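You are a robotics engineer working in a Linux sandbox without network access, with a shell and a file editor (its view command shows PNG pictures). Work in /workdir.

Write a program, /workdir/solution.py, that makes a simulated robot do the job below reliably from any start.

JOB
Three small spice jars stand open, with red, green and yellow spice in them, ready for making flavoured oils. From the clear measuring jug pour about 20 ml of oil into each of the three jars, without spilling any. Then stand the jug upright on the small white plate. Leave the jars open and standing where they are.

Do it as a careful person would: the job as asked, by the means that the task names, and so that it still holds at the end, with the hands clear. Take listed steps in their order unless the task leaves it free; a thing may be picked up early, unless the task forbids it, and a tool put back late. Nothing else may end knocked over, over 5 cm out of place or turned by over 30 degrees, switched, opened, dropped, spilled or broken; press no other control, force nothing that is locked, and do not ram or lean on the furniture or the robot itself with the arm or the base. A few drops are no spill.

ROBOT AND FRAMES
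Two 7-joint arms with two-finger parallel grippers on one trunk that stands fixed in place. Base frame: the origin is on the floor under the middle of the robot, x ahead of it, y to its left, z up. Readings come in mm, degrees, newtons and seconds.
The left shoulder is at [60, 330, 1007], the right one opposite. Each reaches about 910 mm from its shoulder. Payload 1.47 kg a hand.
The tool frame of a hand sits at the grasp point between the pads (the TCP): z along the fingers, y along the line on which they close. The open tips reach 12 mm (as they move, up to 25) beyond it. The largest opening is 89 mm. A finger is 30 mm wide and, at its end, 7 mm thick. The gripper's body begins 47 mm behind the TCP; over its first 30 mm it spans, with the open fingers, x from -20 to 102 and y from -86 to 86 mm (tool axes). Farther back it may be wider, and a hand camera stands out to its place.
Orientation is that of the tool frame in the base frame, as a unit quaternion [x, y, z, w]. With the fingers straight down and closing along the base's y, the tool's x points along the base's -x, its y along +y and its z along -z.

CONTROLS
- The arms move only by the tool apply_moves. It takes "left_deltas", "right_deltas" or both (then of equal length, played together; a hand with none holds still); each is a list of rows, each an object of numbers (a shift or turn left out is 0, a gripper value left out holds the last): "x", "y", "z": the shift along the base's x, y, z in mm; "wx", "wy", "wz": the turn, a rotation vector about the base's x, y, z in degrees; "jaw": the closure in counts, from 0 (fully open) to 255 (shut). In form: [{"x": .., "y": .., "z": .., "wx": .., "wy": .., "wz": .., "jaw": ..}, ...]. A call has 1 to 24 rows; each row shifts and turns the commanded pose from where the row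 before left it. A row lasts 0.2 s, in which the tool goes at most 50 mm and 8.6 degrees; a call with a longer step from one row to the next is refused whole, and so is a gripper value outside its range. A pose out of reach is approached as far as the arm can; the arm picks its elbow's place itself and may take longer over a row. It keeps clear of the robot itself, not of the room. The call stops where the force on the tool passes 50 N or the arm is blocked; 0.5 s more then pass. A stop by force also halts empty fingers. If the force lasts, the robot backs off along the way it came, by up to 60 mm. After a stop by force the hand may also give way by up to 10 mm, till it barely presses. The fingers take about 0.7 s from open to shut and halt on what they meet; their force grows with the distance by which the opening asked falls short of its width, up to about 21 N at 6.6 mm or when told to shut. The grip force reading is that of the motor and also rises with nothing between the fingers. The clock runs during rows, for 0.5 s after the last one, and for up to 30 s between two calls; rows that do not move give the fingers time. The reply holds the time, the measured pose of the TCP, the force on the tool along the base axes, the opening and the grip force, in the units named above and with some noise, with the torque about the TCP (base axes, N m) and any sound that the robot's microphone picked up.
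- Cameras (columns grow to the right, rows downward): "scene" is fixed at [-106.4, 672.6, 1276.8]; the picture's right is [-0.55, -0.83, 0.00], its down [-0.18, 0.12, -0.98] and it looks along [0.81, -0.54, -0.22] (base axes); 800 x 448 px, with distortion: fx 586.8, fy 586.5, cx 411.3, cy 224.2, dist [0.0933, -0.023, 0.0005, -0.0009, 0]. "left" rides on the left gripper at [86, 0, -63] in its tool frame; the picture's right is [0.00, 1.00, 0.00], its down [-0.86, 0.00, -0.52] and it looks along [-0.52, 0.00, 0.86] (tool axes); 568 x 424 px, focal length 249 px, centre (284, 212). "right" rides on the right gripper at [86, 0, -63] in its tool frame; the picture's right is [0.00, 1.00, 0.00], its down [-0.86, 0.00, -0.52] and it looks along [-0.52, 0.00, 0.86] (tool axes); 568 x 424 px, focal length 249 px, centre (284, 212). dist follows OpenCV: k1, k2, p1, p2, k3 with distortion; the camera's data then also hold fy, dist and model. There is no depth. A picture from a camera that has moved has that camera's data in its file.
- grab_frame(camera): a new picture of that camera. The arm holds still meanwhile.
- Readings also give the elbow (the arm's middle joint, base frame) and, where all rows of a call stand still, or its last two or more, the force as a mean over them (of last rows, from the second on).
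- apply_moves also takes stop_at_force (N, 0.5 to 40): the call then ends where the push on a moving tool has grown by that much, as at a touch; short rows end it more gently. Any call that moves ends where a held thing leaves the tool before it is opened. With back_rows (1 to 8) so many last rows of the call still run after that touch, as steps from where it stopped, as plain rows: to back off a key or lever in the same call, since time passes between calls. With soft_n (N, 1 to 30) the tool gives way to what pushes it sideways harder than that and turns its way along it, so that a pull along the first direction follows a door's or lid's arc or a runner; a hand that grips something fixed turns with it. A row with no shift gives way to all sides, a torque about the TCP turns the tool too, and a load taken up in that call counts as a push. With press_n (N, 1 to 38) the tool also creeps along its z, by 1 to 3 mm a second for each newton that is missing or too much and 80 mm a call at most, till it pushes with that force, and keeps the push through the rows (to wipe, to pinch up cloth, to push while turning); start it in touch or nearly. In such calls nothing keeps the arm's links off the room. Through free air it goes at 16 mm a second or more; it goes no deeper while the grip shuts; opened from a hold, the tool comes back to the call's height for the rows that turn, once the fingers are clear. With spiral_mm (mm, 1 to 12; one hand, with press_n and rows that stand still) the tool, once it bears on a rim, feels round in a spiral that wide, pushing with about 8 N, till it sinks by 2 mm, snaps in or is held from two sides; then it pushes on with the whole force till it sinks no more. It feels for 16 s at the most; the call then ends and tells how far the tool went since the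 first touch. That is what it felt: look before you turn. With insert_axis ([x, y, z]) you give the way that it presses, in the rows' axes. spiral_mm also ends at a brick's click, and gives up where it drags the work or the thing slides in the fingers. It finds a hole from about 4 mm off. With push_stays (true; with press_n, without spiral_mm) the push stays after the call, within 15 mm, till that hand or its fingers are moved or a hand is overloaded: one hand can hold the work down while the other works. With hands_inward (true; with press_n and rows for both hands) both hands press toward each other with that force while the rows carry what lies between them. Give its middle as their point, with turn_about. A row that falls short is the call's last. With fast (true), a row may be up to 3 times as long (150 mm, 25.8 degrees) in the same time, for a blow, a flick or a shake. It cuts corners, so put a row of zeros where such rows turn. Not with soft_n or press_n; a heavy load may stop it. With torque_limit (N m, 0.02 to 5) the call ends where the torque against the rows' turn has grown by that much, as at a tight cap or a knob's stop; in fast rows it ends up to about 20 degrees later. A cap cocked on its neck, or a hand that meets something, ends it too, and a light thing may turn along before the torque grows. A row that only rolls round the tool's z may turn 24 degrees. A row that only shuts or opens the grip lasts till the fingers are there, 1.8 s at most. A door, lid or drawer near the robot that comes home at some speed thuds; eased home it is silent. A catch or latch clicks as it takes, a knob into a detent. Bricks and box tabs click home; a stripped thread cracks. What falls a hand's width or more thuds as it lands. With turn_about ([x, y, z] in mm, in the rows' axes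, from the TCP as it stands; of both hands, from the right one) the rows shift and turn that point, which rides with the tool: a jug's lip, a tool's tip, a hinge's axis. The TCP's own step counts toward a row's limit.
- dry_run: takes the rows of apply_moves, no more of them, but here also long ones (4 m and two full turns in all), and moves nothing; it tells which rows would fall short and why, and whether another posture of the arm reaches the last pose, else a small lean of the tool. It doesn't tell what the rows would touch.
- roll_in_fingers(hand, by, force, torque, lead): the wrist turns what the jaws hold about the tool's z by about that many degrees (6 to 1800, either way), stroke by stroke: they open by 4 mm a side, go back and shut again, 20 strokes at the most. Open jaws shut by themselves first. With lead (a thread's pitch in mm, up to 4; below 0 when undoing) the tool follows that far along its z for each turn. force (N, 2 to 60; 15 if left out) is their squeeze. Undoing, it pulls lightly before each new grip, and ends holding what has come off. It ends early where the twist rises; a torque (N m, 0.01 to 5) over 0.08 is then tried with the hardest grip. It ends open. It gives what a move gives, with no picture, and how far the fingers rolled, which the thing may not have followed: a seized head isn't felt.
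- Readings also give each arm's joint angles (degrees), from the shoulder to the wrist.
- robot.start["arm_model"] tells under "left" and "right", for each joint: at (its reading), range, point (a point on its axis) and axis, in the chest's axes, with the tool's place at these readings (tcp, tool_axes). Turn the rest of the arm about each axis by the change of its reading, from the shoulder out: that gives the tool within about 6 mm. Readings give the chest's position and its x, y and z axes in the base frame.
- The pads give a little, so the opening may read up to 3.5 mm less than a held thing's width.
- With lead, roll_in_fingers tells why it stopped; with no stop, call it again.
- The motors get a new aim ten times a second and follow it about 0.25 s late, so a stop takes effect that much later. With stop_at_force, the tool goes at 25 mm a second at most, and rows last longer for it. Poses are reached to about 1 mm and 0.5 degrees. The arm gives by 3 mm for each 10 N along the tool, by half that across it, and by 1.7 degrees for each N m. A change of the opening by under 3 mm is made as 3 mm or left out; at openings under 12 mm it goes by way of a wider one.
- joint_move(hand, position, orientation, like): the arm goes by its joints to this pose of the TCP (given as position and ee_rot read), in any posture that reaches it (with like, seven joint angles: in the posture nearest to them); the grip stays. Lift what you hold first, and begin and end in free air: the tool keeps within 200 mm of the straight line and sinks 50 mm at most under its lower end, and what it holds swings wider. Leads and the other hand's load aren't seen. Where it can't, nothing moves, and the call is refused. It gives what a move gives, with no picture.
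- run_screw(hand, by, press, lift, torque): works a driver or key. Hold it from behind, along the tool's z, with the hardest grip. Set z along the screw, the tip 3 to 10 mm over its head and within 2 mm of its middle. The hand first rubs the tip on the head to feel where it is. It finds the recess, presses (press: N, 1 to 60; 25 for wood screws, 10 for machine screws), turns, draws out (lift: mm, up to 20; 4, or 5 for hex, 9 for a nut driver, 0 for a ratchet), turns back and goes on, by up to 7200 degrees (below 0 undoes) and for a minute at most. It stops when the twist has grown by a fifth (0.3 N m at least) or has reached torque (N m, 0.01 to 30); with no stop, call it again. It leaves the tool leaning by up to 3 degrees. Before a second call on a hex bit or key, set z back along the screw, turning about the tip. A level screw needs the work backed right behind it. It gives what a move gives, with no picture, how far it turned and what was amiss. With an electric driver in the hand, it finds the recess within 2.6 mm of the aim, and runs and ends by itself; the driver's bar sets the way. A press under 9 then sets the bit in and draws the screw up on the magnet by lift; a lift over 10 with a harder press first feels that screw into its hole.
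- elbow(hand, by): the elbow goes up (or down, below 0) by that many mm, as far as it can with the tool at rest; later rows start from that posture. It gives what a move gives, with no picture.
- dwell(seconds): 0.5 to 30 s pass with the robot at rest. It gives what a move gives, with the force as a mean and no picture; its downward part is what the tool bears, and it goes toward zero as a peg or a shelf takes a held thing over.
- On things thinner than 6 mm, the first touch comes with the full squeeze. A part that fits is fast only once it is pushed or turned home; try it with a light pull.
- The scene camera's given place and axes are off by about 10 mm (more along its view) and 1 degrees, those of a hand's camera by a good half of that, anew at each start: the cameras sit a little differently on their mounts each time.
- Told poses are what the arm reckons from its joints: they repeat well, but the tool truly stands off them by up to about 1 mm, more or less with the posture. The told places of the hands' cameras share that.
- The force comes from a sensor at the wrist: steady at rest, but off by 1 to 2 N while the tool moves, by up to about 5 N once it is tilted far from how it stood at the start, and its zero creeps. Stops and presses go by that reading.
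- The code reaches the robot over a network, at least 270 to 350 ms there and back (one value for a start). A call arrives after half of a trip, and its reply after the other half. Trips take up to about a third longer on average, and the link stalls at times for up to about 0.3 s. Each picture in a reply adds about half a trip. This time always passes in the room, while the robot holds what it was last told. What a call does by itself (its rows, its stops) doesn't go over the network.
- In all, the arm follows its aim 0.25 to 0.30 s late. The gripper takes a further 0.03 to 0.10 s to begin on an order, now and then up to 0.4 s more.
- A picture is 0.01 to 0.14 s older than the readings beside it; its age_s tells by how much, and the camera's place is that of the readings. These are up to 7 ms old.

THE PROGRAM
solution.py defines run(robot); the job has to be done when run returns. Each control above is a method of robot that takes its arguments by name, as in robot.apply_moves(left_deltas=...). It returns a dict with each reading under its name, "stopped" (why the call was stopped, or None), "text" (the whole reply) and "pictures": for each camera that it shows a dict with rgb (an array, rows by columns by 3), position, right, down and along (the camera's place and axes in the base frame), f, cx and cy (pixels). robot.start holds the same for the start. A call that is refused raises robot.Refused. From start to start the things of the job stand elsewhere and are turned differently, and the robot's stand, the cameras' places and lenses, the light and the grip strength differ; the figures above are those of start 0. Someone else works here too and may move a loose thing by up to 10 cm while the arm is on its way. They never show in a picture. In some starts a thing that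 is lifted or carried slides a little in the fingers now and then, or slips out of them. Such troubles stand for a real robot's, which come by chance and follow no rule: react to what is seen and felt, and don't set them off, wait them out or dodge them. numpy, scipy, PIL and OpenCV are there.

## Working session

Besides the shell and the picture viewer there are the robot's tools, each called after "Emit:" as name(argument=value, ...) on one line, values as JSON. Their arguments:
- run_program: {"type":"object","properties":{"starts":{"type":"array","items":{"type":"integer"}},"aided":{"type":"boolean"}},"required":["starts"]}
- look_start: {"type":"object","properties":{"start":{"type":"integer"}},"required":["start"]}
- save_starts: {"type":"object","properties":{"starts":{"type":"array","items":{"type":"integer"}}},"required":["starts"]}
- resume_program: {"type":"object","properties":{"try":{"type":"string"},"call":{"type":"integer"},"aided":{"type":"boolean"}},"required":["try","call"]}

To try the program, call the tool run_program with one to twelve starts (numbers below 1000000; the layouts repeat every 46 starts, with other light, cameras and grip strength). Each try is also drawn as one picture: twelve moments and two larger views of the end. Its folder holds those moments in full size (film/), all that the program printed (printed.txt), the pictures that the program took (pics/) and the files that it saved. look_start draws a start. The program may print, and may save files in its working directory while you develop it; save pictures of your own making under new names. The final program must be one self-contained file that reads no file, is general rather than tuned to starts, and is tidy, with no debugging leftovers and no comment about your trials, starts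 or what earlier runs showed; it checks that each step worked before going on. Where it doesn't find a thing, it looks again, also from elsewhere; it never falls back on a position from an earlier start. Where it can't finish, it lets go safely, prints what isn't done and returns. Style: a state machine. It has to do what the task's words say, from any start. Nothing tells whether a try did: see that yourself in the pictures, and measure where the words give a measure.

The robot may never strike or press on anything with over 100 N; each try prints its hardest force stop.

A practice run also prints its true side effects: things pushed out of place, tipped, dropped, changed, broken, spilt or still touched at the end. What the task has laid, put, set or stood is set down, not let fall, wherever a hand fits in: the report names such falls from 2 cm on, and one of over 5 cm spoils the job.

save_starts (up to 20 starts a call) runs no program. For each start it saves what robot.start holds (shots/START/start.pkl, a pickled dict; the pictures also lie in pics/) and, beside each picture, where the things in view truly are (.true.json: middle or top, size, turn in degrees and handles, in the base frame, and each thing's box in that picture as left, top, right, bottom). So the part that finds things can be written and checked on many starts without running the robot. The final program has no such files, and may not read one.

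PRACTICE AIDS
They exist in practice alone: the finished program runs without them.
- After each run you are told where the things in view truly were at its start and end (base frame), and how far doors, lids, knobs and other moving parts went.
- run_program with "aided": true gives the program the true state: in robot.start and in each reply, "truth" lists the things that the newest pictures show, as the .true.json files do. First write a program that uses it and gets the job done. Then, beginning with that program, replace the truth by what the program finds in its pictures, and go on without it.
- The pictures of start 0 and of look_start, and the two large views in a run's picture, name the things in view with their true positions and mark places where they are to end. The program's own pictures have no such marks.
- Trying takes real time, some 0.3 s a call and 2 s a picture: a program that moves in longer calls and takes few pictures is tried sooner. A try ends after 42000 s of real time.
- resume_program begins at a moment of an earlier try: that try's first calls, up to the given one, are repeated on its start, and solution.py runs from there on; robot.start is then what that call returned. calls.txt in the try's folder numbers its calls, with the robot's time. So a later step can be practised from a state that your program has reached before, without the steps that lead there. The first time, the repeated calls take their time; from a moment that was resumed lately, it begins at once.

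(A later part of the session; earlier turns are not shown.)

```bash
cd /workdir && cat src/p3_views.py src/p4_find.py src/p5_counter.py
```

```text
# ---------------------------------------------------------------------------------- pictures

def blur(image, sigma):
    return cv2.GaussianBlur(np.asarray(image, np.float32), (0, 0), sigma)


def sample(image, pixels):
    """The image's values at pixels (..., 2), and zero outside it."""
    where = np.asarray(pixels, np.float32)
    values = cv2.remap(np.asarray(image, np.float32), where.reshape(-1, where.shape[-2], 2), None,
                       cv2.INTER_LINEAR)
    return values.reshape(where.shape[:-1] + image.shape[2:])


def grain(gray, fine, coarse):
    """The pattern of a picture, whatever its local brightness and contrast."""
    detail = blur(gray, fine) - blur(gray, coarse)
    return detail / np.sqrt(blur(detail ** 2, coarse) + 2.0)


class Grid:
    """Square cells over the counter; rows run along x and columns along y."""

    def __init__(self, low, high, size):
        self.low, self.size = np.array(low, float), size
        axes = [np.arange(a, b, size) for a, b in zip(low, high)]
        self.places = np.stack(np.meshgrid(*axes, indexing="ij"), -1).astype(np.float32)

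    def at(self, z):
        return np.dstack([self.places, np.full(self.places.shape[:2], z, np.float32)])

    def pixels(self, places):
        return ((np.asarray(places)[..., :2] - self.low) / self.size)[..., ::-1]


class Sight:
    """A picture of some size into which points can be projected."""

    def cover(self, parts):
        """The pixels that convex parts, given by their corners, cover."""
        mask = np.zeros(self.size, np.uint8)
        for part in parts:
            cv2.fillConvexPoly(mask, cv2.convexHull(self.project(part).round().astype(np.int32)), 1)
        return mask > 0


class View(Sight):
    """A picture of a hand's camera. The mounts, shared by all views, correct its told pose."""

    def __init__(self, picture, hand, opening, mounts):
        axes = np.c_[picture["right"], picture["down"], picture["along"]]
        self.told = pose(picture["position"], Rotation.from_matrix(axes).as_matrix())
        self.hand, self.opening, self.mounts = hand, opening, mounts
        self.rgb = np.asarray(picture["rgb"], np.uint8)
        self.size = self.rgb.shape[:2]
        self.gray = cv2.cvtColor(self.rgb, cv2.COLOR_RGB2GRAY).astype(np.float32)
        # Oil is greenish and so, faintly, is the jug, while the stone's pattern nearly cancels.
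        self.tint = np.log(blur(self.rgb, 0.8) + 5) @ np.float32([-0.6, 1, -0.4])
        self.focal, self.centre = picture["f"], np.array([picture["cx"], picture["cy"]]) - 0.5

    @property
    def frame(self):
        return self.told @ self.mounts[self.hand]

    def project(self, points):
        frame = self.frame
        local = (points - frame[:3, 3]) @ frame[:3, :3]
        pixels = self.centre + self.focal * local[..., :2] / np.maximum(local[..., 2:], 1)
        return np.clip(pixels, -9999, 9999)

    def on_level(self, pixels, z):
        frame = self.frame
        rays = np.c_[(pixels - self.centre) / self.focal, np.ones(len(pixels))] @ frame[:3, :3].T
        return frame[:3, 3] + rays * (z - frame[2, 3]) / rays[:, 2:]

    def clear(self, hidden_by=()):
        """1 where neither the hand's own fingers nor the given parts are in the way."""
        tool, inner = self.told @ inv(CAMERA), self.opening / 2 - 2
        finger = np.r_[box((-18, 18), (inner, inner + 16), (-14, 31 - inner / 3))]
        link = np.r_[box((-20, 20), (inner, inner + 20), [-8]),
                     box((-20, 20), (8, inner / 2 + 66), [-50])]
        parts = [placed(tool, part * [1, side, 1]) for part in (finger, link) for side in (1, -1)]
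        parts.append(placed(tool, box((-22, 24), (-40, 40), [-44])))
        return np.float32(~self.cover(parts + list(hidden_by)))


def landmarks(view, level):
    """Distinct specks of the counter: their pixels, and how they look from above."""
    grid = Grid(*WORK_AREA, 1.5)
    pixels = view.project(grid.at(level))
    seen = cv2.erode(np.uint8(sample(view.clear(), pixels) > 0.99), np.ones((9, 9)))
    keys, looks = cv2.SIFT_create(1200).detectAndCompute(np.uint8(sample(view.gray, pixels)), seen)
    places = grid.low + grid.size * np.array([key.pt[::-1] for key in keys]).reshape(-1, 2)
    return places, view.project(np.c_[places, np.full(len(places), level)]), looks


def calibrate(views, level):
    """Set the cameras' mounts so that all views agree on the counter, and give its height.

    Gives None where the views have too little in common.
    """
    marks, pairs, mounts = [landmarks(view, level) for view in views], [], views[0].mounts
    for i, j in zip(*np.triu_indices(len(views), 1)):
        (places_a, pixels_a, looks_a), (places_b, pixels_b, looks_b) = marks[i], marks[j]
        if min(len(places_a), len(places_b)) < 10:
            continue
        found = np.array([(best.queryIdx, best.trainIdx)
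                          for best, second in cv2.BFMatcher().knnMatch(looks_a, looks_b, k=2)
                          if best.distance < 0.72 * second.distance
                          and norm(places_a[best.queryIdx] - places_b[best.trainIdx]) < 70])
        if len(found) >= 10:
            a, b = found[::1 + len(found) // 80].T
            pairs.append((views[i], pixels_a[a], views[j], pixels_b[b]))
    if len(pairs) < len(views):
        return None

    def misfit(x):
        for hand, offset in zip(HANDS, x[:12].reshape(2, 6)):
            mounts[hand] = shift(*offset[:3]) @ turn(*offset[3:] / 8)
        gaps = [(a.on_level(pixels_a, x[12]) - b.on_level(pixels_b, x[12]))[:, :2].ravel()
                for a, pixels_a, b, pixels_b in pairs]
        return np.concatenate(gaps + [x[:12] / 10])

    rough = least_squares(misfit, np.r_[np.zeros(12), level], loss="soft_l1", ftol=1e-4).x
    fine = least_squares(misfit, rough, loss="cauchy", ftol=1e-5).x
    return fine[12] if np.median(np.abs(misfit(fine))) < 1.5 else None


# ------------------------------------------------------------------------ finding the things

def outline(view, parts, spacing):
    """Pixels along the joint silhouette of convex parts: places, outward normals and lengths."""
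    hulls = [cv2.convexHull(np.float32(view.project(part)))[:, 0].astype(float) for part in parts]
    sides = [np.roll(hull, -1, 0) - hull + 1e-9 for hull in hulls]
    normals = [unit(side[:, ::-1] * [1, -1]) for side in sides]
    pieces = []
    for k, (hull, side) in enumerate(zip(hulls, sides)):
        lengths = np.minimum(norm(side, axis=1), 400)
        counts = np.ceil(lengths / spacing).astype(int)
        index = np.repeat(np.arange(len(hull)), counts)
        part = (np.arange(len(index)) - (counts.cumsum() - counts)[index] + 0.5) / counts[index]
        pixels, weights = hull[index] + side[index] * part[:, None], (lengths / counts)[index]
        for other in set(range(len(hulls))) - {k}:
            outside = (pixels @ normals[other].T - (hulls[other] * normals[other]).sum(1)).max(1)
            weights = weights * np.clip(outside + 0.5, 0, 1)
        pieces.append((pixels, normals[k][index], weights))
    return [np.concatenate(column) for column in zip(*pieces)]


class Silhouettes:
    """Pictures in which a thing is brighter than what lies round it."""

    def __init__(self, views, images, masks, width):
        self.width = width
        self.layers = [(view, np.dstack([blur(image, 0.8 * width), blur(mask, width) ** 4]))
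                       for view, image, mask in zip(views, images, masks)]

    def contrast(self, parts):
        """The mean step in brightness across the outline of the parts."""
        total, length = 0.0, 1e-6
        for view, layer in self.layers:
            pixels, normals, weights = outline(view, parts, 1.5 * self.width)
            inner, outer = sample(layer, pixels + normals * [[[-self.width]], [[self.width]]])
            total += (inner[:, 0] - outer[:, 0]) @ (weights * inner[:, 1] * outer[:, 1])
            length += weights.sum()
        return total / length

    def fit(self, shape, guess, steps, cost=lambda x: 0.0):
        """The values near the guess for which shape(values) has the clearest outline."""
        simplex = np.r_[np.zeros((1, len(guess))), np.eye(len(guess))]
        result = minimize(lambda x: cost(guess + x * steps) - self.contrast(shape(guess + x * steps)),
                          simplex[0], method="Nelder-Mead",
                          options=dict(initial_simplex=simplex, xatol=0.05, fatol=np.inf))
        return guess + result.x * steps, -result.fun


def moved(parts, frame):
    return [placed(frame, part) for part in parts]


def showing(views, point):
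    return [view for view in views if sample(view.clear(), view.project(np.array([point])))[0] > 0.5]


def peaks(score, grid, spacing, count):
    """The places of the highest local maxima."""
    tops = (score == ndimage.maximum_filter(score, int(spacing / grid.size))) & (score > 0)
    return grid.places[tops][np.argsort(-score[tops])[:count]].astype(float)


def seen_from_above(views, images, grid, z):
    """The mean of the images over a level plane; one view alone counts for less."""
    total, count = 0.0, 0.3
    for view, image in zip(views, images):
        pixels, clear = view.project(grid.at(z)), view.clear()
        total, count = total + sample(image * clear, pixels), count + sample(clear, pixels)
    return total / count


def hue_and_saturation(view):
    """Colours with the camera's cast taken out."""
    rgb = blur(view.rgb, 0.7) + 6
    cast = np.median((rgb / rgb.mean(2, keepdims=True))[view.clear() > 0], axis=0)
    hsv = cv2.cvtColor(rgb / cast, cv2.COLOR_RGB2HSV)
    return hsv[..., 0], hsv[..., 1]


def whiteness(view, least):
    """How white each pixel is; least is the brightness it needs, against the counter's."""
    bright = view.gray / np.percentile(view.gray[view.clear() > 0], 30)
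    white = np.clip(bright - least, 0, 1) * np.clip(3 - 10 * hue_and_saturation(view)[1], 0, 1)
    return np.float32(white)


def spiciness(view, colour):
    hue, saturation = hue_and_saturation(view)
    middle, spread, full = SPICES[colour]
    off = np.abs((hue - middle + 180) % 360 - 180)
    return np.clip(2 - off / spread, 0, 1) * np.clip(1.5 * saturation / full - 0.5, 0, 1)


def disc_response(image, radius):
    """The mean over a disc round each pixel, less the mean over a ring round that disc."""
    reach = int(1.3 * radius + 3)
    distance = np.hypot(*np.mgrid[-reach:reach + 1, -reach:reach + 1])
    disc, rim = distance < radius, (distance > radius + 1) & (distance <= reach)
    return cv2.filter2D(np.float32(image), -1, disc / disc.sum() - rim / rim.sum())


def fit_round_thing(views, image_of, parts, place, level):
    """The place, near the one given, at which the thing's outline is clearest, and how clear."""
    views = showing(views, np.r_[place, level + parts[0][:, 2].mean()])
    images, masks = [image_of(view) for view in views], [view.clear() for view in views]
    for width in (4.0, 2.0):
        place, contrast = Silhouettes(views, images, masks, width).fit(
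            lambda xy: moved(parts, shift(*xy, level)), place, width)
    return place, contrast


def fit_jar(views, level, colour, place):
    def spice_or_label(view):
        return np.maximum(spiciness(view, colour), whiteness(view, 1.5))

    return fit_round_thing(views, spice_or_label, SPICE, place, level)


def find_jar(views, level, colour):
    """The place of the jar with spice of that colour, or None."""
    images, grid = [spiciness(view, colour) for view in views], Grid(*WORK_AREA, 4.0)
    top, low = (disc_response(seen_from_above(views, images, grid, level + height), 18 / grid.size)
                for height in (SPICE_HEIGHT - 5, 12))
    tall = top - 0.3 * ndimage.maximum_filter(low, 25)  # the lids have the same colours
    for place in peaks(tall - 0.22, grid, 40, 3):
        place, contrast = fit_jar(views, level, colour, place)
        if contrast > 0.13:
            return place
    return None


def find_plate(views, level):
    """The place of the white plate, or None."""
    images, grid = [whiteness(view, 1.3) for view in views], Grid(*WORK_AREA, 4.0)
    top = seen_from_above(views, images, grid, level + PLATE_HEIGHT)
    for place in peaks(disc_response(top, PLATE_RADIUS / grid.size) - 0.2, grid, 80, 3):
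        place, contrast = fit_round_thing(views, lambda view: whiteness(view, 1.3), PLATE, place, level)
        if contrast > 0.3:
            return place
    return None


class Overhead(Sight):
    """A view redrawn on the plane of the counter, where the stone looks alike in all views."""

    GRID = Grid(*WORK_AREA, 2.0)

    def __init__(self, view, level):
        self.level, self.eye, self.size = level, view.frame[:3, 3], self.GRID.places.shape[:2]
        pixels = view.project(self.GRID.at(level))
        gray = sample(view.gray, pixels)
        self.seen = cv2.erode(np.uint8(sample(view.clear(), pixels) > 0.99), np.ones((5, 5))) > 0
        self.seen &= norm(self.GRID.places - self.eye[:2], axis=2) < 2.2 * (self.eye[2] - level)
        self.grain = grain(gray, 1, 3) * self.seen
        self.tint = blur(sample(view.tint, pixels), 1)
        self.likeness = np.zeros_like(gray)

    def project(self, points):
        scale = (self.eye[2] - self.level) / np.maximum(self.eye[2] - points[..., 2:], 10)
        return self.GRID.pixels(self.eye + (points - self.eye) * scale)

    def compare(self, other):
        """Note in both views where they show the same pattern."""
        both, mine, theirs = (cv2.blur(a.grain * b.grain, (11, 11))
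                              for a, b in ((self, other), (self, self), (other, other)))
        likeness = both / np.sqrt(np.maximum(mine, 0.5) * np.maximum(theirs, 0.5))
        for overhead in (self, other):
            overhead.likeness = np.maximum(overhead.likeness, likeness)

    def bare(self):
        """Where the line of sight reaches the counter."""
        disc = cv2.getStructuringElement(cv2.MORPH_ELLIPSE, (11, 11))
        return cv2.morphologyEx(np.uint8(self.likeness > 0.7), cv2.MORPH_OPEN, disc) > 0


class Counter:
    """The top of the counter, as all views so far show it."""

    def __init__(self, views, level):
        self.level, self.overheads = level, []
        self.add(views)
        stone = np.any([o.bare() & (blur(o.tint, 3) < 0.008) for o in self.overheads], 0)
        labels = ndimage.label(ndimage.binary_opening(stone, iterations=4))[0]
        self.free = labels == 1 + np.bincount(labels.ravel())[1:].argmax()
        xs, ys = Overhead.GRID.places[:, 0, 0], Overhead.GRID.places[0, :, 1]
        self.front, self.back = xs[self.free.sum(1) > 150][0], xs[self.free.sum(1) > 15][-1]
        self.right, self.left = ys[self.free.sum(0) > 90][[0, -1]]

    def add(self, views):
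        """Take these views into the map, and give them as they look from above."""
        for view in views:
            new = Overhead(view, self.level)
            for old in self.overheads:
                new.compare(old)
            self.overheads.append(new)
        added = self.overheads[-len(views):]
        for overhead in added:
            bare = overhead.bare()
            overhead.tint -= np.median(overhead.tint[bare if bare.any() else overhead.seen])
        return added

    def on_top(self, places, margin=0.0):
        """Which places lie between the counter's edges, the wall and the sink."""
        x, y = np.moveaxis(places, -1, 0)
        return np.min([x - self.front, self.back - x, y - self.right, self.left - y], 0) > margin

    def standing(self, x, y, yaw):
        return shift(x, y, self.level) @ turn(z=yaw)

    def heights(self, grid, known):
        """How high things may stand in each cell, but for the known ones (place, radius).

        Space is free where a line of sight passes through it to the bare counter.
        """
        bare = [np.float32(overhead.bare()) for overhead in self.overheads]
        standing = self.on_top(grid.places, 35)
        for place, radius in known:
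            standing &= norm(grid.places - place, axis=2) > radius
        heights, allowed = np.zeros(standing.shape), standing.copy()
        for height in range(10, TALLEST_THING, 10):
            points = grid.at(self.level + height)
            solid = allowed & (np.max([sample(mask, overhead.project(points))
                                       for overhead, mask in zip(self.overheads, bare)], 0) < 0.5)
            standing = ndimage.binary_opening(standing & solid, np.ones((2, 2)))
            heights[ndimage.binary_dilation(standing, iterations=3, mask=solid)] = height + 10
        x, y = grid.places.transpose(2, 0, 1)
        heights[(y > self.left + 120) & (x > self.back - 300)] = TAP_HEIGHT
        return heights

    def spot_jug(self, overheads, jars):
        """The place at which these views show a round pool of oil in something clear, or None."""
        grid = Grid(*WORK_AREA, 3.0)
        on_top = self.on_top(Overhead.GRID.places)

        def at_height(height, image_of):
            total, count = 0.0, 0.3
            for overhead in overheads:
                shown = on_top & overhead.seen & ~overhead.cover(jars)
                pixels = overhead.project(grid.at(self.level + height))
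                total = total + sample(image_of(overhead) * shown, pixels)
                count = count + sample(shown, pixels)
            return total / count

        oil = at_height(14, lambda o: np.interp(blur(o.tint, 1.5), OIL_TINTS, [0, 1, 1, -1]))
        clear = 1 - blur(at_height(110, lambda o: 1 - o.likeness), 8)
        score = disc_response(oil, 49 / grid.size) * np.minimum(clear / 0.6, 1)
        return next(iter(peaks(score * self.on_top(grid.places, 25) - 0.3, grid, 80, 1)), None)

    def haze(self, overheads, jars, jug_parts, width):
        """How much greener these views are than the stone is with nothing in the way."""
        shown = [o.seen & ~o.cover(jars + jug_parts) for o in self.overheads]
        stack = np.dstack([np.where(where, o.tint, np.float32(np.inf))
                           for o, where in zip(self.overheads, shown)])
        stack.sort()
        count = np.sum(shown, 0)[..., None]
        stone = np.where(count > 0, np.take_along_axis(stack, (count - 1) // 2, 2), 0)[..., 0]
        return Silhouettes(overheads, [np.clip((o.tint - stone) / 0.03, -0.3, 1) for o in overheads],
                           [o.seen & ~o.cover(jars) for o in overheads], width)

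    def fit_jug(self, overheads, jars, place):
        """The pose of the jug that stands near a place, or None if it or its handle is unclear."""
        edges = self.haze(overheads, jars, [JUG_BODY * [1.12, 1.12, 1] + [*place, self.level]], 2.5)
        place = edges.fit(lambda xy: moved([JUG_BODY], self.standing(*xy, 0)), place, 2.5)[0]
        yaws = np.arange(0, 360, 3.0)
        scores = np.array([edges.contrast(moved(JUG, self.standing(*place, yaw))) for yaw in yaws])
        values = np.r_[place, yaws[scores.argmax()]]
        scores = np.roll(scores - np.median(scores), -scores.argmax())
        around = moved([part * [1.04, 1.1, 1] for part in JUG], self.standing(*values))
        values, contrast = self.haze(overheads, jars, around, 1.5).fit(
            lambda x: moved(JUG, self.standing(*x)), values, 1.5)
        sure = contrast > 0.13 and scores[7:-6].max() < 0.85 * scores[0]
        return self.standing(*values) if sure else None
```

```bash
cd /workdir && cat src/p6_plan.py src/p7_watch.py; cat dev/lab.py; cat t18.py; cat t15.py
```

```text
# ---------------------------------------------------------------------------------- planning

class Room:
    """Where everything stands, and how far points are from it."""

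    def __init__(self, counter, jars, plate, jug_place):
        self.counter, self.level = counter, counter.level
        self.jars, self.plate = jars, plate
        self.jug = counter.standing(*jug_place, 0)  # None while a hand holds it
        self.grid = Grid(*WORK_AREA, 10.0)
        known = [(place, 45) for place in jars.values()] + [(plate, 115), (jug_place, 85)]
        self.heights = counter.heights(self.grid, known)
        empty = np.arange(1, 500, 10) > self.heights[..., None]
        self.field = ndimage.distance_transform_edt(empty, sampling=10) + 10  # the map errs wide
        self.wall = max(counter.back, plate[0] + PLATE_RADIUS)

    def mouth(self, colour):
        return np.r_[self.jars[colour], self.level + JAR_HEIGHT]

    def jar_parts(self):
        jar = np.r_[ring(JAR_RADIUS + 3, 0, 12), ring(JAR_RADIUS + 3, JAR_HEIGHT, 12)]
        return [jar + [*place, self.level] for place in self.jars.values()]

    def to_things(self, points, but=None):
        """The distance to the wall, the clutter and the jars, but for the jar of one colour."""
        cells = (points - [*self.grid.low, self.level]) / 10
        gap = ndimage.map_coordinates(self.field, np.moveaxis(cells, -1, 0), order=1, mode="nearest")
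        for colour in self.jars.keys() - {but}:
            off = points - self.mouth(colour)
            beside = np.hypot(off[..., 0], off[..., 1]) - JAR_RADIUS
            gap = np.minimum(gap, np.hypot(np.maximum(beside, 0), np.maximum(off[..., 2], 0)))
        return np.minimum(gap, self.wall - points[..., 0])

    def distance(self, floor, but=None):
        """The distance function, with all up to that height over the counter taken as solid."""
        def to_anything(points):
            over = np.maximum(points[..., 2] - self.level - floor, self.counter.front - points[..., 0])
            return np.minimum(over, self.to_things(points, but))

        return to_anything

    def aloft(self):
        """The distance function for long ways: they pass over loose things wherever these are."""
        return self.distance(JAR_HEIGHT + 5 if self.jug is None else LIP[2])

    def free_places(self):
        """Places on the bare counter with room for the jug."""
        places = self.grid.places[::6, ::6].reshape(-1, 2).astype(float)
        gap = self.to_things(np.c_[places, np.full(len(places), self.level)])
        gap = np.minimum(gap, norm(places - self.plate, axis=1) - PLATE_RADIUS + 30)
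        return places[self.counter.on_top(places, 90) & (gap > 115)]


def unknown_room(points):
    """The distance to wherever things may stand, as long as nothing has been seen."""
    x, y, z = np.moveaxis(points, -1, 0) - np.reshape([0, 0, USUAL_COUNTER_HEIGHT], (3, 1, 1))
    low, tall = np.maximum(z - 180, 250 - x), np.maximum(z - TALLEST_THING, 650 - x)
    return np.min([low, tall, np.max([z - TAP_HEIGHT, 560 - x, 420 - y], 0), 870 - x], 0)


def with_jug(held):
    """The balls round a hand that holds the jug at that pose in its tool frame."""
    return np.r_[HAND_BALLS, np.c_[placed(held, JUG_BALLS[:, :3]), JUG_BALLS[:, 3]]]


def grasp_stroke(jug, grip):
    """The tool's poses from over the standing jug to its handle, and up with it."""
    tool = jug @ grip.tool
    before = tool @ shift(z=-60)
    return np.array([shift(z=100) @ before, before, tool, shift(z=150) @ tool])


def pour_stroke(mouth, heading, held):
    return np.array([pouring(mouth, heading, tilt) @ inv(held) for tilt in POUR_TILTS])


def watch_stroke(mouth, bearing, slope, distance, roll):
    """The tool's poses from over a place to that place, from which it sees the jar's mouth."""
    eye = mouth + placed(turn(z=bearing) @ turn(y=-slope), [distance, 0, 0])
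    tool = looking(eye, mouth - [0, 0, JAR_HEIGHT - 10], [0, 0, 1])
    tool = tool @ CAMERA @ turn(z=roll) @ inv(CAMERA)
    return np.array([shift(z=60) @ tool, tool])


def feasible(space, strokes):
    """Which strokes the arm could follow at all: their indices, its postures, and the costs."""
    index, q = space.arm.postures(strokes[:, 0])
    if not len(index):
        return index, np.empty((0, strokes.shape[1], 7)), np.empty(0)
    trails, costs = space.rate(q, strokes[index])
    good = np.isfinite(costs)
    return index[good], trails[good], costs[good]


def least_costs(space, strokes):
    index, _, costs = feasible(space, strokes)
    least = np.full(len(strokes), np.inf)
    np.minimum.at(least, index, costs)
    return least


Pour = namedtuple("Pour", "cost heading watch holder_balls watcher_balls")


class Planner:
    """Tells which hand can do what, with which grip."""

    HEADINGS = np.arange(0.0, 360, 15)
    WATCHES = np.array([(bearing, slope, distance, roll) for bearing in HEADINGS
                        for slope, distance in ((40, 205), (54, 205), (35, 280), (50, 280), (68, 250))
                        for roll in (-70, -35, 0, 35, 70)])

    def __init__(self, arms, room):
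        self.arms, self.room = arms, room
        self.watch_plans = {}

    def space(self, hand, on_tool=HAND_BALLS, but=None):
        return Space(self.arms[hand], on_tool, self.room.distance(PLATE_HEIGHT, but))

    def watches(self, hand, colour):
        key = hand, colour, str(self.room.jars)
        if key not in self.watch_plans:
            strokes = np.array([watch_stroke(self.room.mouth(colour), *w) for w in self.WATCHES])
            self.watch_plans[key] = feasible(self.space(hand), strokes)
        return self.watch_plans[key]

    def pours(self, hand, held, colour):
        """Ways to pour into a jar while the other hand watches, the best first."""
        load, result = with_jug(held), []
        strokes = np.array([pour_stroke(self.room.mouth(colour), a, held) for a in self.HEADINGS])
        watch, watch_trails, watch_costs = self.watches(OTHER[hand], colour)
        if not len(watch):
            return []
        bearings, slopes, distances, rolls = self.WATCHES[watch].T
        watch_costs = watch_costs + np.abs(slopes - 50) / 25 + (distances - 205) / 50 + np.abs(rolls) / 70
        theirs, their_radii = self.arms[OTHER[hand]].balls(watch_trails[:, -1], HAND_BALLS)
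        for k, trail, cost in zip(*feasible(self.space(hand, load, colour), strokes)):
            mine = self.arms[hand].ball_list(trail, load)
            aside = np.abs((bearings - self.HEADINGS[k]) % 360 - 180)
            costs = cost + watch_costs + (aside / 45) ** 2
            for w in [w for w in np.argsort(costs) if aside[w] <= 75][:40]:
                gaps = cdist(mine[:, :3], theirs[w]) - mine[:, 3:] - their_radii
                if gaps.min() > 30:
                    result.append(Pour(costs[w], self.HEADINGS[k], tuple(self.WATCHES[watch[w]]),
                                       mine, np.c_[theirs[w], their_radii]))
                    break
        return sorted(result, key=lambda pour: pour.cost)

    def stands(self, places, height=0.0):
        """Poses of the jug at these places in which it touches nothing."""
        jugs = np.array([shift(z=height) @ self.room.counter.standing(*place, yaw)
                         for place in places for yaw in self.HEADINGS[::1 + (len(places) > 1)]])
        centres = np.array([placed(jug, JUG_BALLS[:, :3]) for jug in jugs]).reshape(-1, len(JUG_BALLS), 3)
        return jugs[(self.room.to_things(centres) - JUG_BALLS[:, 3]).min(1) > 12]

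    def grasp_costs(self, hand, grip, jugs):
        return least_costs(self.space(hand), np.array([grasp_stroke(jug, grip) for jug in jugs]))

    def uses(self, colours):
        """For each hand and grip, how much of what is left to do it gets done."""
        result = []
        for hand in HANDS:
            for grip in (grip for grip in GRIPS if grip.by_handle):
                use = sum(bool(self.pours(hand, grip.held, colour)) for colour in colours)
                on_plate = self.stands([self.room.plate], PLATE_FLOOR)
                if use == len(colours) and len(on_plate):
                    use += np.isfinite(self.grasp_costs(hand, grip, on_plate)).any()
                result.append((hand, grip, use))
        return result


# ------------------------------------------------------------------------- watching the spout

class Spout:
    """The tilted jug, in a view from where an earlier one shows the bare background."""

    HAND = [box((-22, 22), (-26, 26), (-20, 28)), box((-40, 40), (-70, 70), (-160, -28)),
            box((40, 112), (-26, 26), (-115, -52))]

    def __init__(self, view, background, tool, held):
        self.view, self.tool = view, tool
        self.clear = view.clear(moved(self.HAND, tool))
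        change = view.tint - background.tint
        beside = (self.clear > 0) & ~view.cover(moved(JUG, tool @ held))
        self.change = change - np.median(change[beside])

    def fit(self, held):
        """The jug's pose in the tool's frame, given how it was held, and how clear its outline is."""
        def slid(x):
            return held @ BAR @ shift(*x[:3]) @ turn(x[3], 0, 0) @ inv(BAR)

        def shape(x):
            return moved(JUG[:2], self.tool @ slid(x))

        def cost(x):
            return 0.004 * np.log1p((x / [0.7, 4, 4, 3]) ** 2).sum() + 0.001 * x[0] ** 2

        x, image = np.zeros(4), np.clip(self.change / 0.025, -0.3, 1)
        for width in (9.0, 4.0, 2.0):
            edges = Silhouettes([self.view], [image], [self.clear], width)
            x, contrast = edges.fit(shape, x, width * np.array([0.2, 0.7, 0.7, 0.5]), cost)
        self.x = x
        return slid(x), contrast

    def profile(self, jug, line):
        """How much greener it is along a line in the jug than to both sides of the line."""
        offsets = np.arange(-12, 12.5, 1.0)
        points = placed(jug, line[:, None] + offsets[:, None] * [0, 1, 0])
        return sample(self.change, self.view.project(points))

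import pickle,glob,time,sys,os,re
sys.path.insert(0,'/workdir')
from mont import mont,plot
exec(compile(''.join(open(f).read() for f in sorted(glob.glob('/workdir/src/p*.py'))),'sol','exec'))
def load(d,recal=False):
    n=int(d.split('start')[1]); L=pickle.load(open(d+'/log.pkl','rb')); s=pickle.load(open('shots/%d/start.pkl'%n,'rb'))
    mounts={h:np.eye(4) for h in HANDS}
    S=[View(s['pictures'][h],h,88.8,mounts) for h in HANDS]; J=[]
    for l in L: (S if l['tag']=='s' else J).append(View(l['pic'],l['cam'],l['read'][l['cam']+'_grip_width'],mounts))
    T={}
    for l in L:
        for t in l['truth']: T[(t['name'],tuple(t['centre']))]=t
    if recal or not os.path.exists(d+'/cal.pkl'):
        z=calibrate(S,900.); pickle.dump((z,dict(mounts)),open(d+'/cal.pkl','wb'))
    z,m=pickle.load(open(d+'/cal.pkl','rb')); mounts.update(m)
    return S,J,z,list(T.values())
DIRS=sorted(glob.glob('runs/019_*'),key=lambda d:int(d.split('start')[1]))
def true_jug(T):
    t=[t for t in T if 'jug' in t['name']][0]; a=np.radians(t['yaw']); return np.r_[np.array(t['centre'][:2])-16*np.array([np.cos(a),np.sin(a)]),t['yaw']]
def jar_parts(T,z): return [np.r_[ring(24,0,12),ring(24,100,12)]+[*t['centre'][:2],z] for t in T if t['name']=='spice jar']
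wrap=lambda a:(a+180)%360-180
def planner(n):
    d='runs/019_start%d'%n; S,J,z,T=load(d); tj=true_jug(T); st=pickle.load(open('shots/%d/start.pkl'%n,'rb'))
    R=Room(Counter(S,z),dict(zip(SPICES,[np.array(t['centre'][:2]) for t in T if t['name']=='spice jar'])),[np.array(t['centre'][:2]) for t in T if 'plate' in t['name']][0],tj[:2])
    R.jug=R.counter.standing(*tj); return Planner({h:Arm(st,h) for h in HANDS},R),R
exec(open('dev/lab.py').read())
L=pickle.load(open('runs/007_start7/log.pkl','rb')); c=np.load('c7.npy'); M={'right':pose(c[:3],Rotation.from_rotvec(c[3:6]).as_matrix())}
V={l['tag']:(View(l['pic'],'right',88.8,M),l) for l in L}; bg=V['lift2'][0]
held=inv(turn(z=90)@turn(y=-120)@shift(z=-13))@turn(y=-1.9)@inv(BAR); out=[]; pr=[]
for tag in 't40 t55 t62 t66 t68.0 t69.2 t69.6 t70.0 t70.4 t72.0 t73.6 hold'.split():
    v,l=V[tag]; tool=pose(l['read']['left_position'],Rotation.from_quat(l['read']['left_ee_rot']).as_matrix()); t0=time.time()
    s=Spout(v,bg,tool,held); h2,_=s.fit(held@shift(0,8,12)); h,con=s.fit(held); jug=tool@h
    T=[t for t in l['truth'] if 'jug' in t['name']]
    print(tag,s.x.round(1),round(con,2),(placed(tool@h2,LIP)-placed(jug,LIP)).round(1),T and (placed(jug,[16,0,72.5])-T[0]['centre']).round(1),(placed(jug,LIP)-[664,57,1010]).round(1),round(tilt_of(jug),2),round(time.time()-t0,2))
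    im=cv2.cvtColor(np.uint8(np.clip(70+s.change*2500,0,255)*(.5+.5*s.clear)),8)
    for p,n,w in zip(*outline(v,moved(JUG[:2],jug),6)):
        if w>0: cv2.circle(im,tuple(p.round().astype(int)),0,(0,0,255))
    out.append(im[:280,130:440])
    line=np.r_[[[-inner_radius(z),0,z] for z in range(40,120)],np.linspace(WEIR,LIP,30)]
    pr.append(np.uint8(np.clip(40+s.profile(jug,line)*2000,0,255)))
cv2.imwrite('v/a.png',mont([mont(out,6),mont(pr,12,5)],1))
exec(open('dev/lab.py').read())
print([round(oil_volume(t+.4)) for t in(69.95,72.26,74.74,78.45)],brim_tilt(200))
for d in DIRS:
    S,J,z,T=load(d); tj=true_jug(T); st=pickle.load(open('shots/%s/start.pkl'%d[14:],'rb'))
    R=Room(Counter(S,z),dict(zip(SPICES,[np.array(t['centre'][:2]) for t in T if t['name']=='spice jar'])),[np.array(t['centre'][:2]) for t in T if 'plate' in t['name']][0],tj[:2])
    P=Planner({h:Arm(st,h) for h in HANDS},R); t0=time.time(); print(d[14:],len(R.free_places()),end=' ')
    for h in HANDS:
        print(np.round([P.grasp_costs(h,g,[R.counter.standing(*tj)])[0] for g in GRIPS[2:]],1).min(),end=' ')
        for g in GRIPS[:2]:
            print(h[0],'G%.1f'%P.grasp_costs(h,g,[R.counter.standing(*tj)])[0],' '.join('%d:%.1f'%(len(p),p[0].cost) if p else '-' for p in [P.pours(h,g.held,c) for c in SPICES]),'P%.1f'%P.grasp_costs(h,g,P.stands([R.plate],9)).min(),end=' | ')
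    print(round(time.time()-t0,1))
```

```bash
cd /workdir && cat dev/e8.py; cat dev/base.py; cat dev/e4c.py dev/e4.py
```

```text
def run(robot):
    b=Bot(robot); KK={h:Arm(robot.start,h) for h in HANDS}; rng=np.random.default_rng(0)
    def space(h):
        o=OTHER[h]; c,r=KK[o].balls(np.radians(b.last[o+'_joint angles']),HAND_BALLS)
        return Space(KK[h],HAND_BALLS,lambda P:np.minimum(np.maximum(P[...,2]-1060,250-P[...,0]),np.maximum(740-P[...,0],np.minimum(P[...,2]-1190,860-P[...,0]))),np.c_[c[0],r])
    def mv(h,T,tag):
        q=np.radians(b.last[h+'_joint angles'])
        for det in (1,2,3):
            W=space(h).ways(q,[T],rng,detours=det)
            if W: break
        else: print('no way',h,tag,T[:3,3]); return
        w=min(W,key=lambda w:0.3*w.length+KK[h].strain(w.posture))
        for P in w.poses: b.go(h,P[:3,3],P[:3,:3],jaw=175)
        if tag: b.pic(h,tag)
    home={h:looking([400,s*400,1360],[470,s*370,910],[1,0,0]) for h,s in zip(HANDS,(1,-1))}
    mv('right',home['right'],'s'); mv('left',home['left'],'s')
    for h,s in (('right',-1),('left',1)):
        for e,t,hd in [([700,380,1340],[690,310,910],[.5,-1,0]),([660,40,1340],[700,40,910],[1,-.5,0]),([540,70,1340],[540,0,910],[0,-1,0]),([400,120,1340],[470,100,910],[1,-.3,0])]:
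            m=np.array([1,s,1]); mv(h,looking(e*m,t*m,hd*m),'s')
        if h=='right': mv(h,home[h],'')
    T=[t for l in b.log for t in l['truth'] if 'jug' in t['name']][-1]; c=np.array(T['centre']); c[2]=910
    hd=unit(c-[60,330,910]); sd=np.cross([0,0,1],hd)
    for off,y in ((np.array([-100,0,0]),0),(np.array([-20,90,0]),0),(np.array([60,0,0]),0),(np.array([-20,-90,0]),0)):
        hh=rz(y)@hd; mv('left',looking(c+off+[0,0,340],c+[0,0,110]-hh*75,hh),'j')
    b.save()
import numpy as np, cv2, pickle, time
from scipy.spatial.transform import Rotation as Rot

CAM_POS=np.array([86.,0,-63]); 
_a=np.array([-0.5175,0,0.8557]); _r=np.array([0,1.,0]); _d=np.cross(_a,_r)
CAM_ROT=np.c_[_r,_d,_a]
DOWN=np.diag([-1.,1,-1])
def unit(v): v=np.asarray(v,float); return v/np.linalg.norm(v)
def rz(a): return Rot.from_euler('z',a,degrees=True).as_matrix()
def rv(ax,a): return Rot.from_rotvec(unit(ax)*np.radians(a)).as_matrix()
def look(eye,target,xdir):
    """tool pose so that the camera is at eye, looks at target, tool x roughly xdir"""
    a=unit(np.subtract(target,eye)); d=-np.asarray(xdir,float); d=unit(d-a*(a@d)); r=np.cross(d,a)
    R=np.c_[r,d,a]@CAM_ROT.T
    return np.asarray(eye,float)-R@CAM_POS,R
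class Bot:
    def __init__(s,robot):
        s.r=robot; s.last=robot.start; s.log=[]
    def pose(s,h): return np.array(s.last[h+'_position'],float),Rot.from_quat(s.last[h+'_ee_rot']).as_matrix()
    def rows(s,h,p,R,v=40,w=8,jaw=None):
        p0,R0=s.pose(h); d=p-p0; r=Rot.from_matrix(R@R0.T).as_rotvec(degrees=True)
        n=int(max(1,np.ceil(np.linalg.norm(d)/v),np.ceil(np.linalg.norm(r)/w)))
        row=dict(zip(['x','y','z','wx','wy','wz'],map(float,np.r_[d,r]/n)))
        if jaw is not None: row['jaw']=jaw
        return [dict(row) for _ in range(n)]
    def play(s,h,rows,**kw):
        for i in range(0,len(rows),24):
            s.last=s.r.apply_moves(**{h+'_deltas':rows[i:i+24]},**kw)
            if s.last['stopped']: print('STOP',s.last['stopped']); break
        return s.last
    def go(s,h,p,R,v=40,w=8,jaw=None,**kw):
        s.play(h,s.rows(h,np.asarray(p,float),R,v,w,jaw),**kw)
        p1,R1=s.pose(h); e=np.linalg.norm(p1-p); a=np.degrees(Rot.from_matrix(R@R1.T).magnitude())
        if e>4 or a>2: print('short',h,e,a)
        return s.last
    def jm(s,h,p,R,like=None):
        kw={} if like is None else dict(like=[float(x) for x in like])
        s.last=s.r.joint_move(hand=h,position=[float(x) for x in p],orientation=[float(x) for x in Rot.from_matrix(R).as_quat()],**kw)
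        return s.last
    def pic(s,c,tag=''):
        o=s.r.grab_frame(camera=c); p=o['pictures'][c]
        s.log.append(dict(tag=tag,cam=c,pic=p,truth=o.get('truth'),read={k:v for k,v in s.last.items() if k not in('pictures','truth')},text=o['text']))
        return p
    def save(s): pickle.dump(s.log,open('log.pkl','wb'))
def thing(T,n): return [t for t in T if n in t['name']]
pp=np.radians(30); sg=-1
tz=np.array([0,sg*np.cos(pp),-np.sin(pp)]); tx=np.array([0,sg*np.sin(pp),np.cos(pp)])
Rg=rv([0,1,0],1.5)@np.c_[tx,np.cross(tz,tx),tz]; pg=np.array([96.5,0,88.])-13*tz
tip=np.array([-71,0,145.]); jar=np.array([664,57,1010.]); yaw=80
def pose(th,tp):
    RJ=rz(yaw)@rv([0,1,0],-th); return tp+RJ@(pg-tip),RJ@Rg
def rep(b,tag,sec=1.0):
    o=b.r.dwell(seconds=sec); b.last=o; p=b.pic('right',tag); t=thing(b.log[-1]['truth'],'jug')
    P,R=b.pose('left'); RJ=R@Rg.T; O=P-RJ@pg
    print(tag,o['time'],o['left_mean force'][2],o['left_grip_width'],'exp',(O+RJ@[16,0,72.5]).round(1),(O+RJ@[96,0,80]).round(1),np.degrees(np.arccos(min(1,RJ[2,2]))).round(2),t and [t[0][k] for k in ('centre','handles','yaw','tilt')])
def run(robot):
    b=Bot(robot); T=robot.start['truth']; K=Kin(robot.start,'left')
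    jug=thing(T,'jug')[0]
    Rj=rz(jug['yaw']); oj=np.array(jug['centre'])-16*Rj[:,0]; oj[2]=910
    p=oj+Rj@pg; R=Rj@Rg
    for eye,t,x in [([480,-60,1230],[600,0,910],[-1,0,0]),([520,-150,1200],[640,30,910],[-1,-0.4,0]),([570,-10,1170],[664,57,980],[-1,0.5,0])]:
        b.go('right',*look(eye,t,x)); b.pic('right','cal')
    b.go('right',*look([570,-130,1230],[664,57,1020],[-1,0,0]))
    b.jm('right',*look([620,-70,1160],[664,57,1020],[0,0,1])); b.pic('right','cal'); print(b.last['right_joint angles'])
    q,ok=K.ik(p-R[:,2]*60+[0,0,120],R,np.radians([-10, -39.4, 10, 168.2, 3.3, -11.2, 20.1])); t0=b.last['time']
    b.jm('left',p-R[:,2]*60+[0,0,120],R,np.degrees(q)); print(ok,np.degrees(q).round(1),b.last['left_joint angles'],b.last['time']-t0)
    b.go('left',p-R[:,2]*60,R,jaw=175); q,ok=K.ik(p-R[:,2]*60,R,q); print(b.last['left_grip_width'],b.last['left_joint angles'],np.degrees(q).round(1))
    b.go('left',p,R,v=15); rep(b,'pre')
    b.play('left',[{'jaw':255}]); rep(b,'grip')
    b.go('left',p+[0,0,30],R,v=8); rep(b,'lift')
    b.go('left',p+[0,0,140],R,v=20); rep(b,'lift2')
    b.go('left',*pose(0,jar+[0,0,185]),v=20,w=4); rep(b,'over')
    for th,h in [(20,160),(40,115),(55,70),(62,30),(66,12)]:
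        b.go('left',*pose(th,jar+[0,0,h]),v=15,w=3); rep(b,'t%d'%th)
    P,R=b.pose('left'); ta=[float(x) for x in jar+[0,0,12]-P]; ax=-rz(yaw)[:,1]
    for th in np.arange(66.4,74,0.4):
        P,R=b.pose('left'); ta=[float(x) for x in jar+[0,0,12]-P]
        b.play('left',[dict(zip(['wx','wy','wz'],map(float,ax*0.4)))],turn_about=ta); b.pic('right','q%.1f'%th); rep(b,'t%.1f'%th,0.5)
    for i in range(8): rep(b,'hold',2)
    b.go('left',*pose(66,jar+[0,0,12]),v=15,w=3); rep(b,'back')
    for th,h in [(55,70),(40,115),(20,160),(0,185)]:
        b.go('left',*pose(th,jar+[0,0,h]),v=15,w=3)
    rep(b,'end')
    b.save()
```

```bash
cd /workdir && python3 t18.py
```

```text
t40 [ 0.2  6.3  3.2 -0.2] 0.05 [-1.8 -5.7  6.8] [-8.7 -0.2  3.2] [ -6.3  -0.7 117.3] 40.27 0.14
t55 [-0.  -8.  -8.4  0.3] 0.08 [-0.1  0.1 -0.1] [ 6.5  6.1 -4.6] [ 8.6  6.7 63.8] 55.46 0.15
t62 [-0.6 -2.6  1.5  0.6] 0.21 [ 0.2 -1.   0.8] [-0.1 -1.7  0. ] [ 3.3 -1.8 28.6] 62.33 0.14
t66 [ 0.  -3.3  1.7  0.2] 0.26 [-0. -0.  0.] [ 0.2 -1.4  0.6] [ 2.9 -1.  11.7] 66.53 0.14
t68.0 [ 0.4 -2.8  1.5  0.7] 0.25 [-0.1 -0.1  0. ] [-0.3 -1.   1. ] [ 3.5 -0.9 11.5] 68.58 0.12
t69.2 [ 0.4 -3.1  1.5  0.5] 0.26 [ 0.  -0.2  0. ] [ 0.2 -1.1  1.4] [ 2.9 -1.  11.1] 69.64 0.13
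t69.6 [ 0.1 -3.3  1.4  0.7] 0.27 [ 0.1 -0.2  0.1] [ 0.2 -1.3  0.9] [ 3.4 -0.8 10.8] 70.06 0.12
t70.0 [ 0.1 -2.8  1.2  1.3] 0.26 [-0.3  0.1 -0. ] [-0.3 -1.4  1.2] [ 3.3 -0.4 11.1] 70.65 0.13
t70.4 [ 0.1 -3.2  1.1  0.6] 0.26 [ 0.1 -0.4  0.3] [ 0.  -1.4  1. ] [ 3.1 -0.7 10.9] 71.23 0.14
t72.0 [ 0.3 -3.2  1.2  0.4] 0.24 [-0.  -0.2  0. ] [ 0.1 -0.8  0.6] [ 3.2 -0.6 11.2] 72.6 0.13
t73.6 [ 0.3 -3.   1.1  0.3] 0.24 [ 0.  -0.2  0.1] [ 0.5 -1.1  0.7] [ 3.1 -0.6 11.1] 73.96 0.12
hold [ 0.3 -2.9  1.3  0.8] 0.24 [ 0.1 -0.1  0. ] [ 0.2 -1.3  0.8] [ 3.4 -0.8 11.2] 73.96 0.12
```

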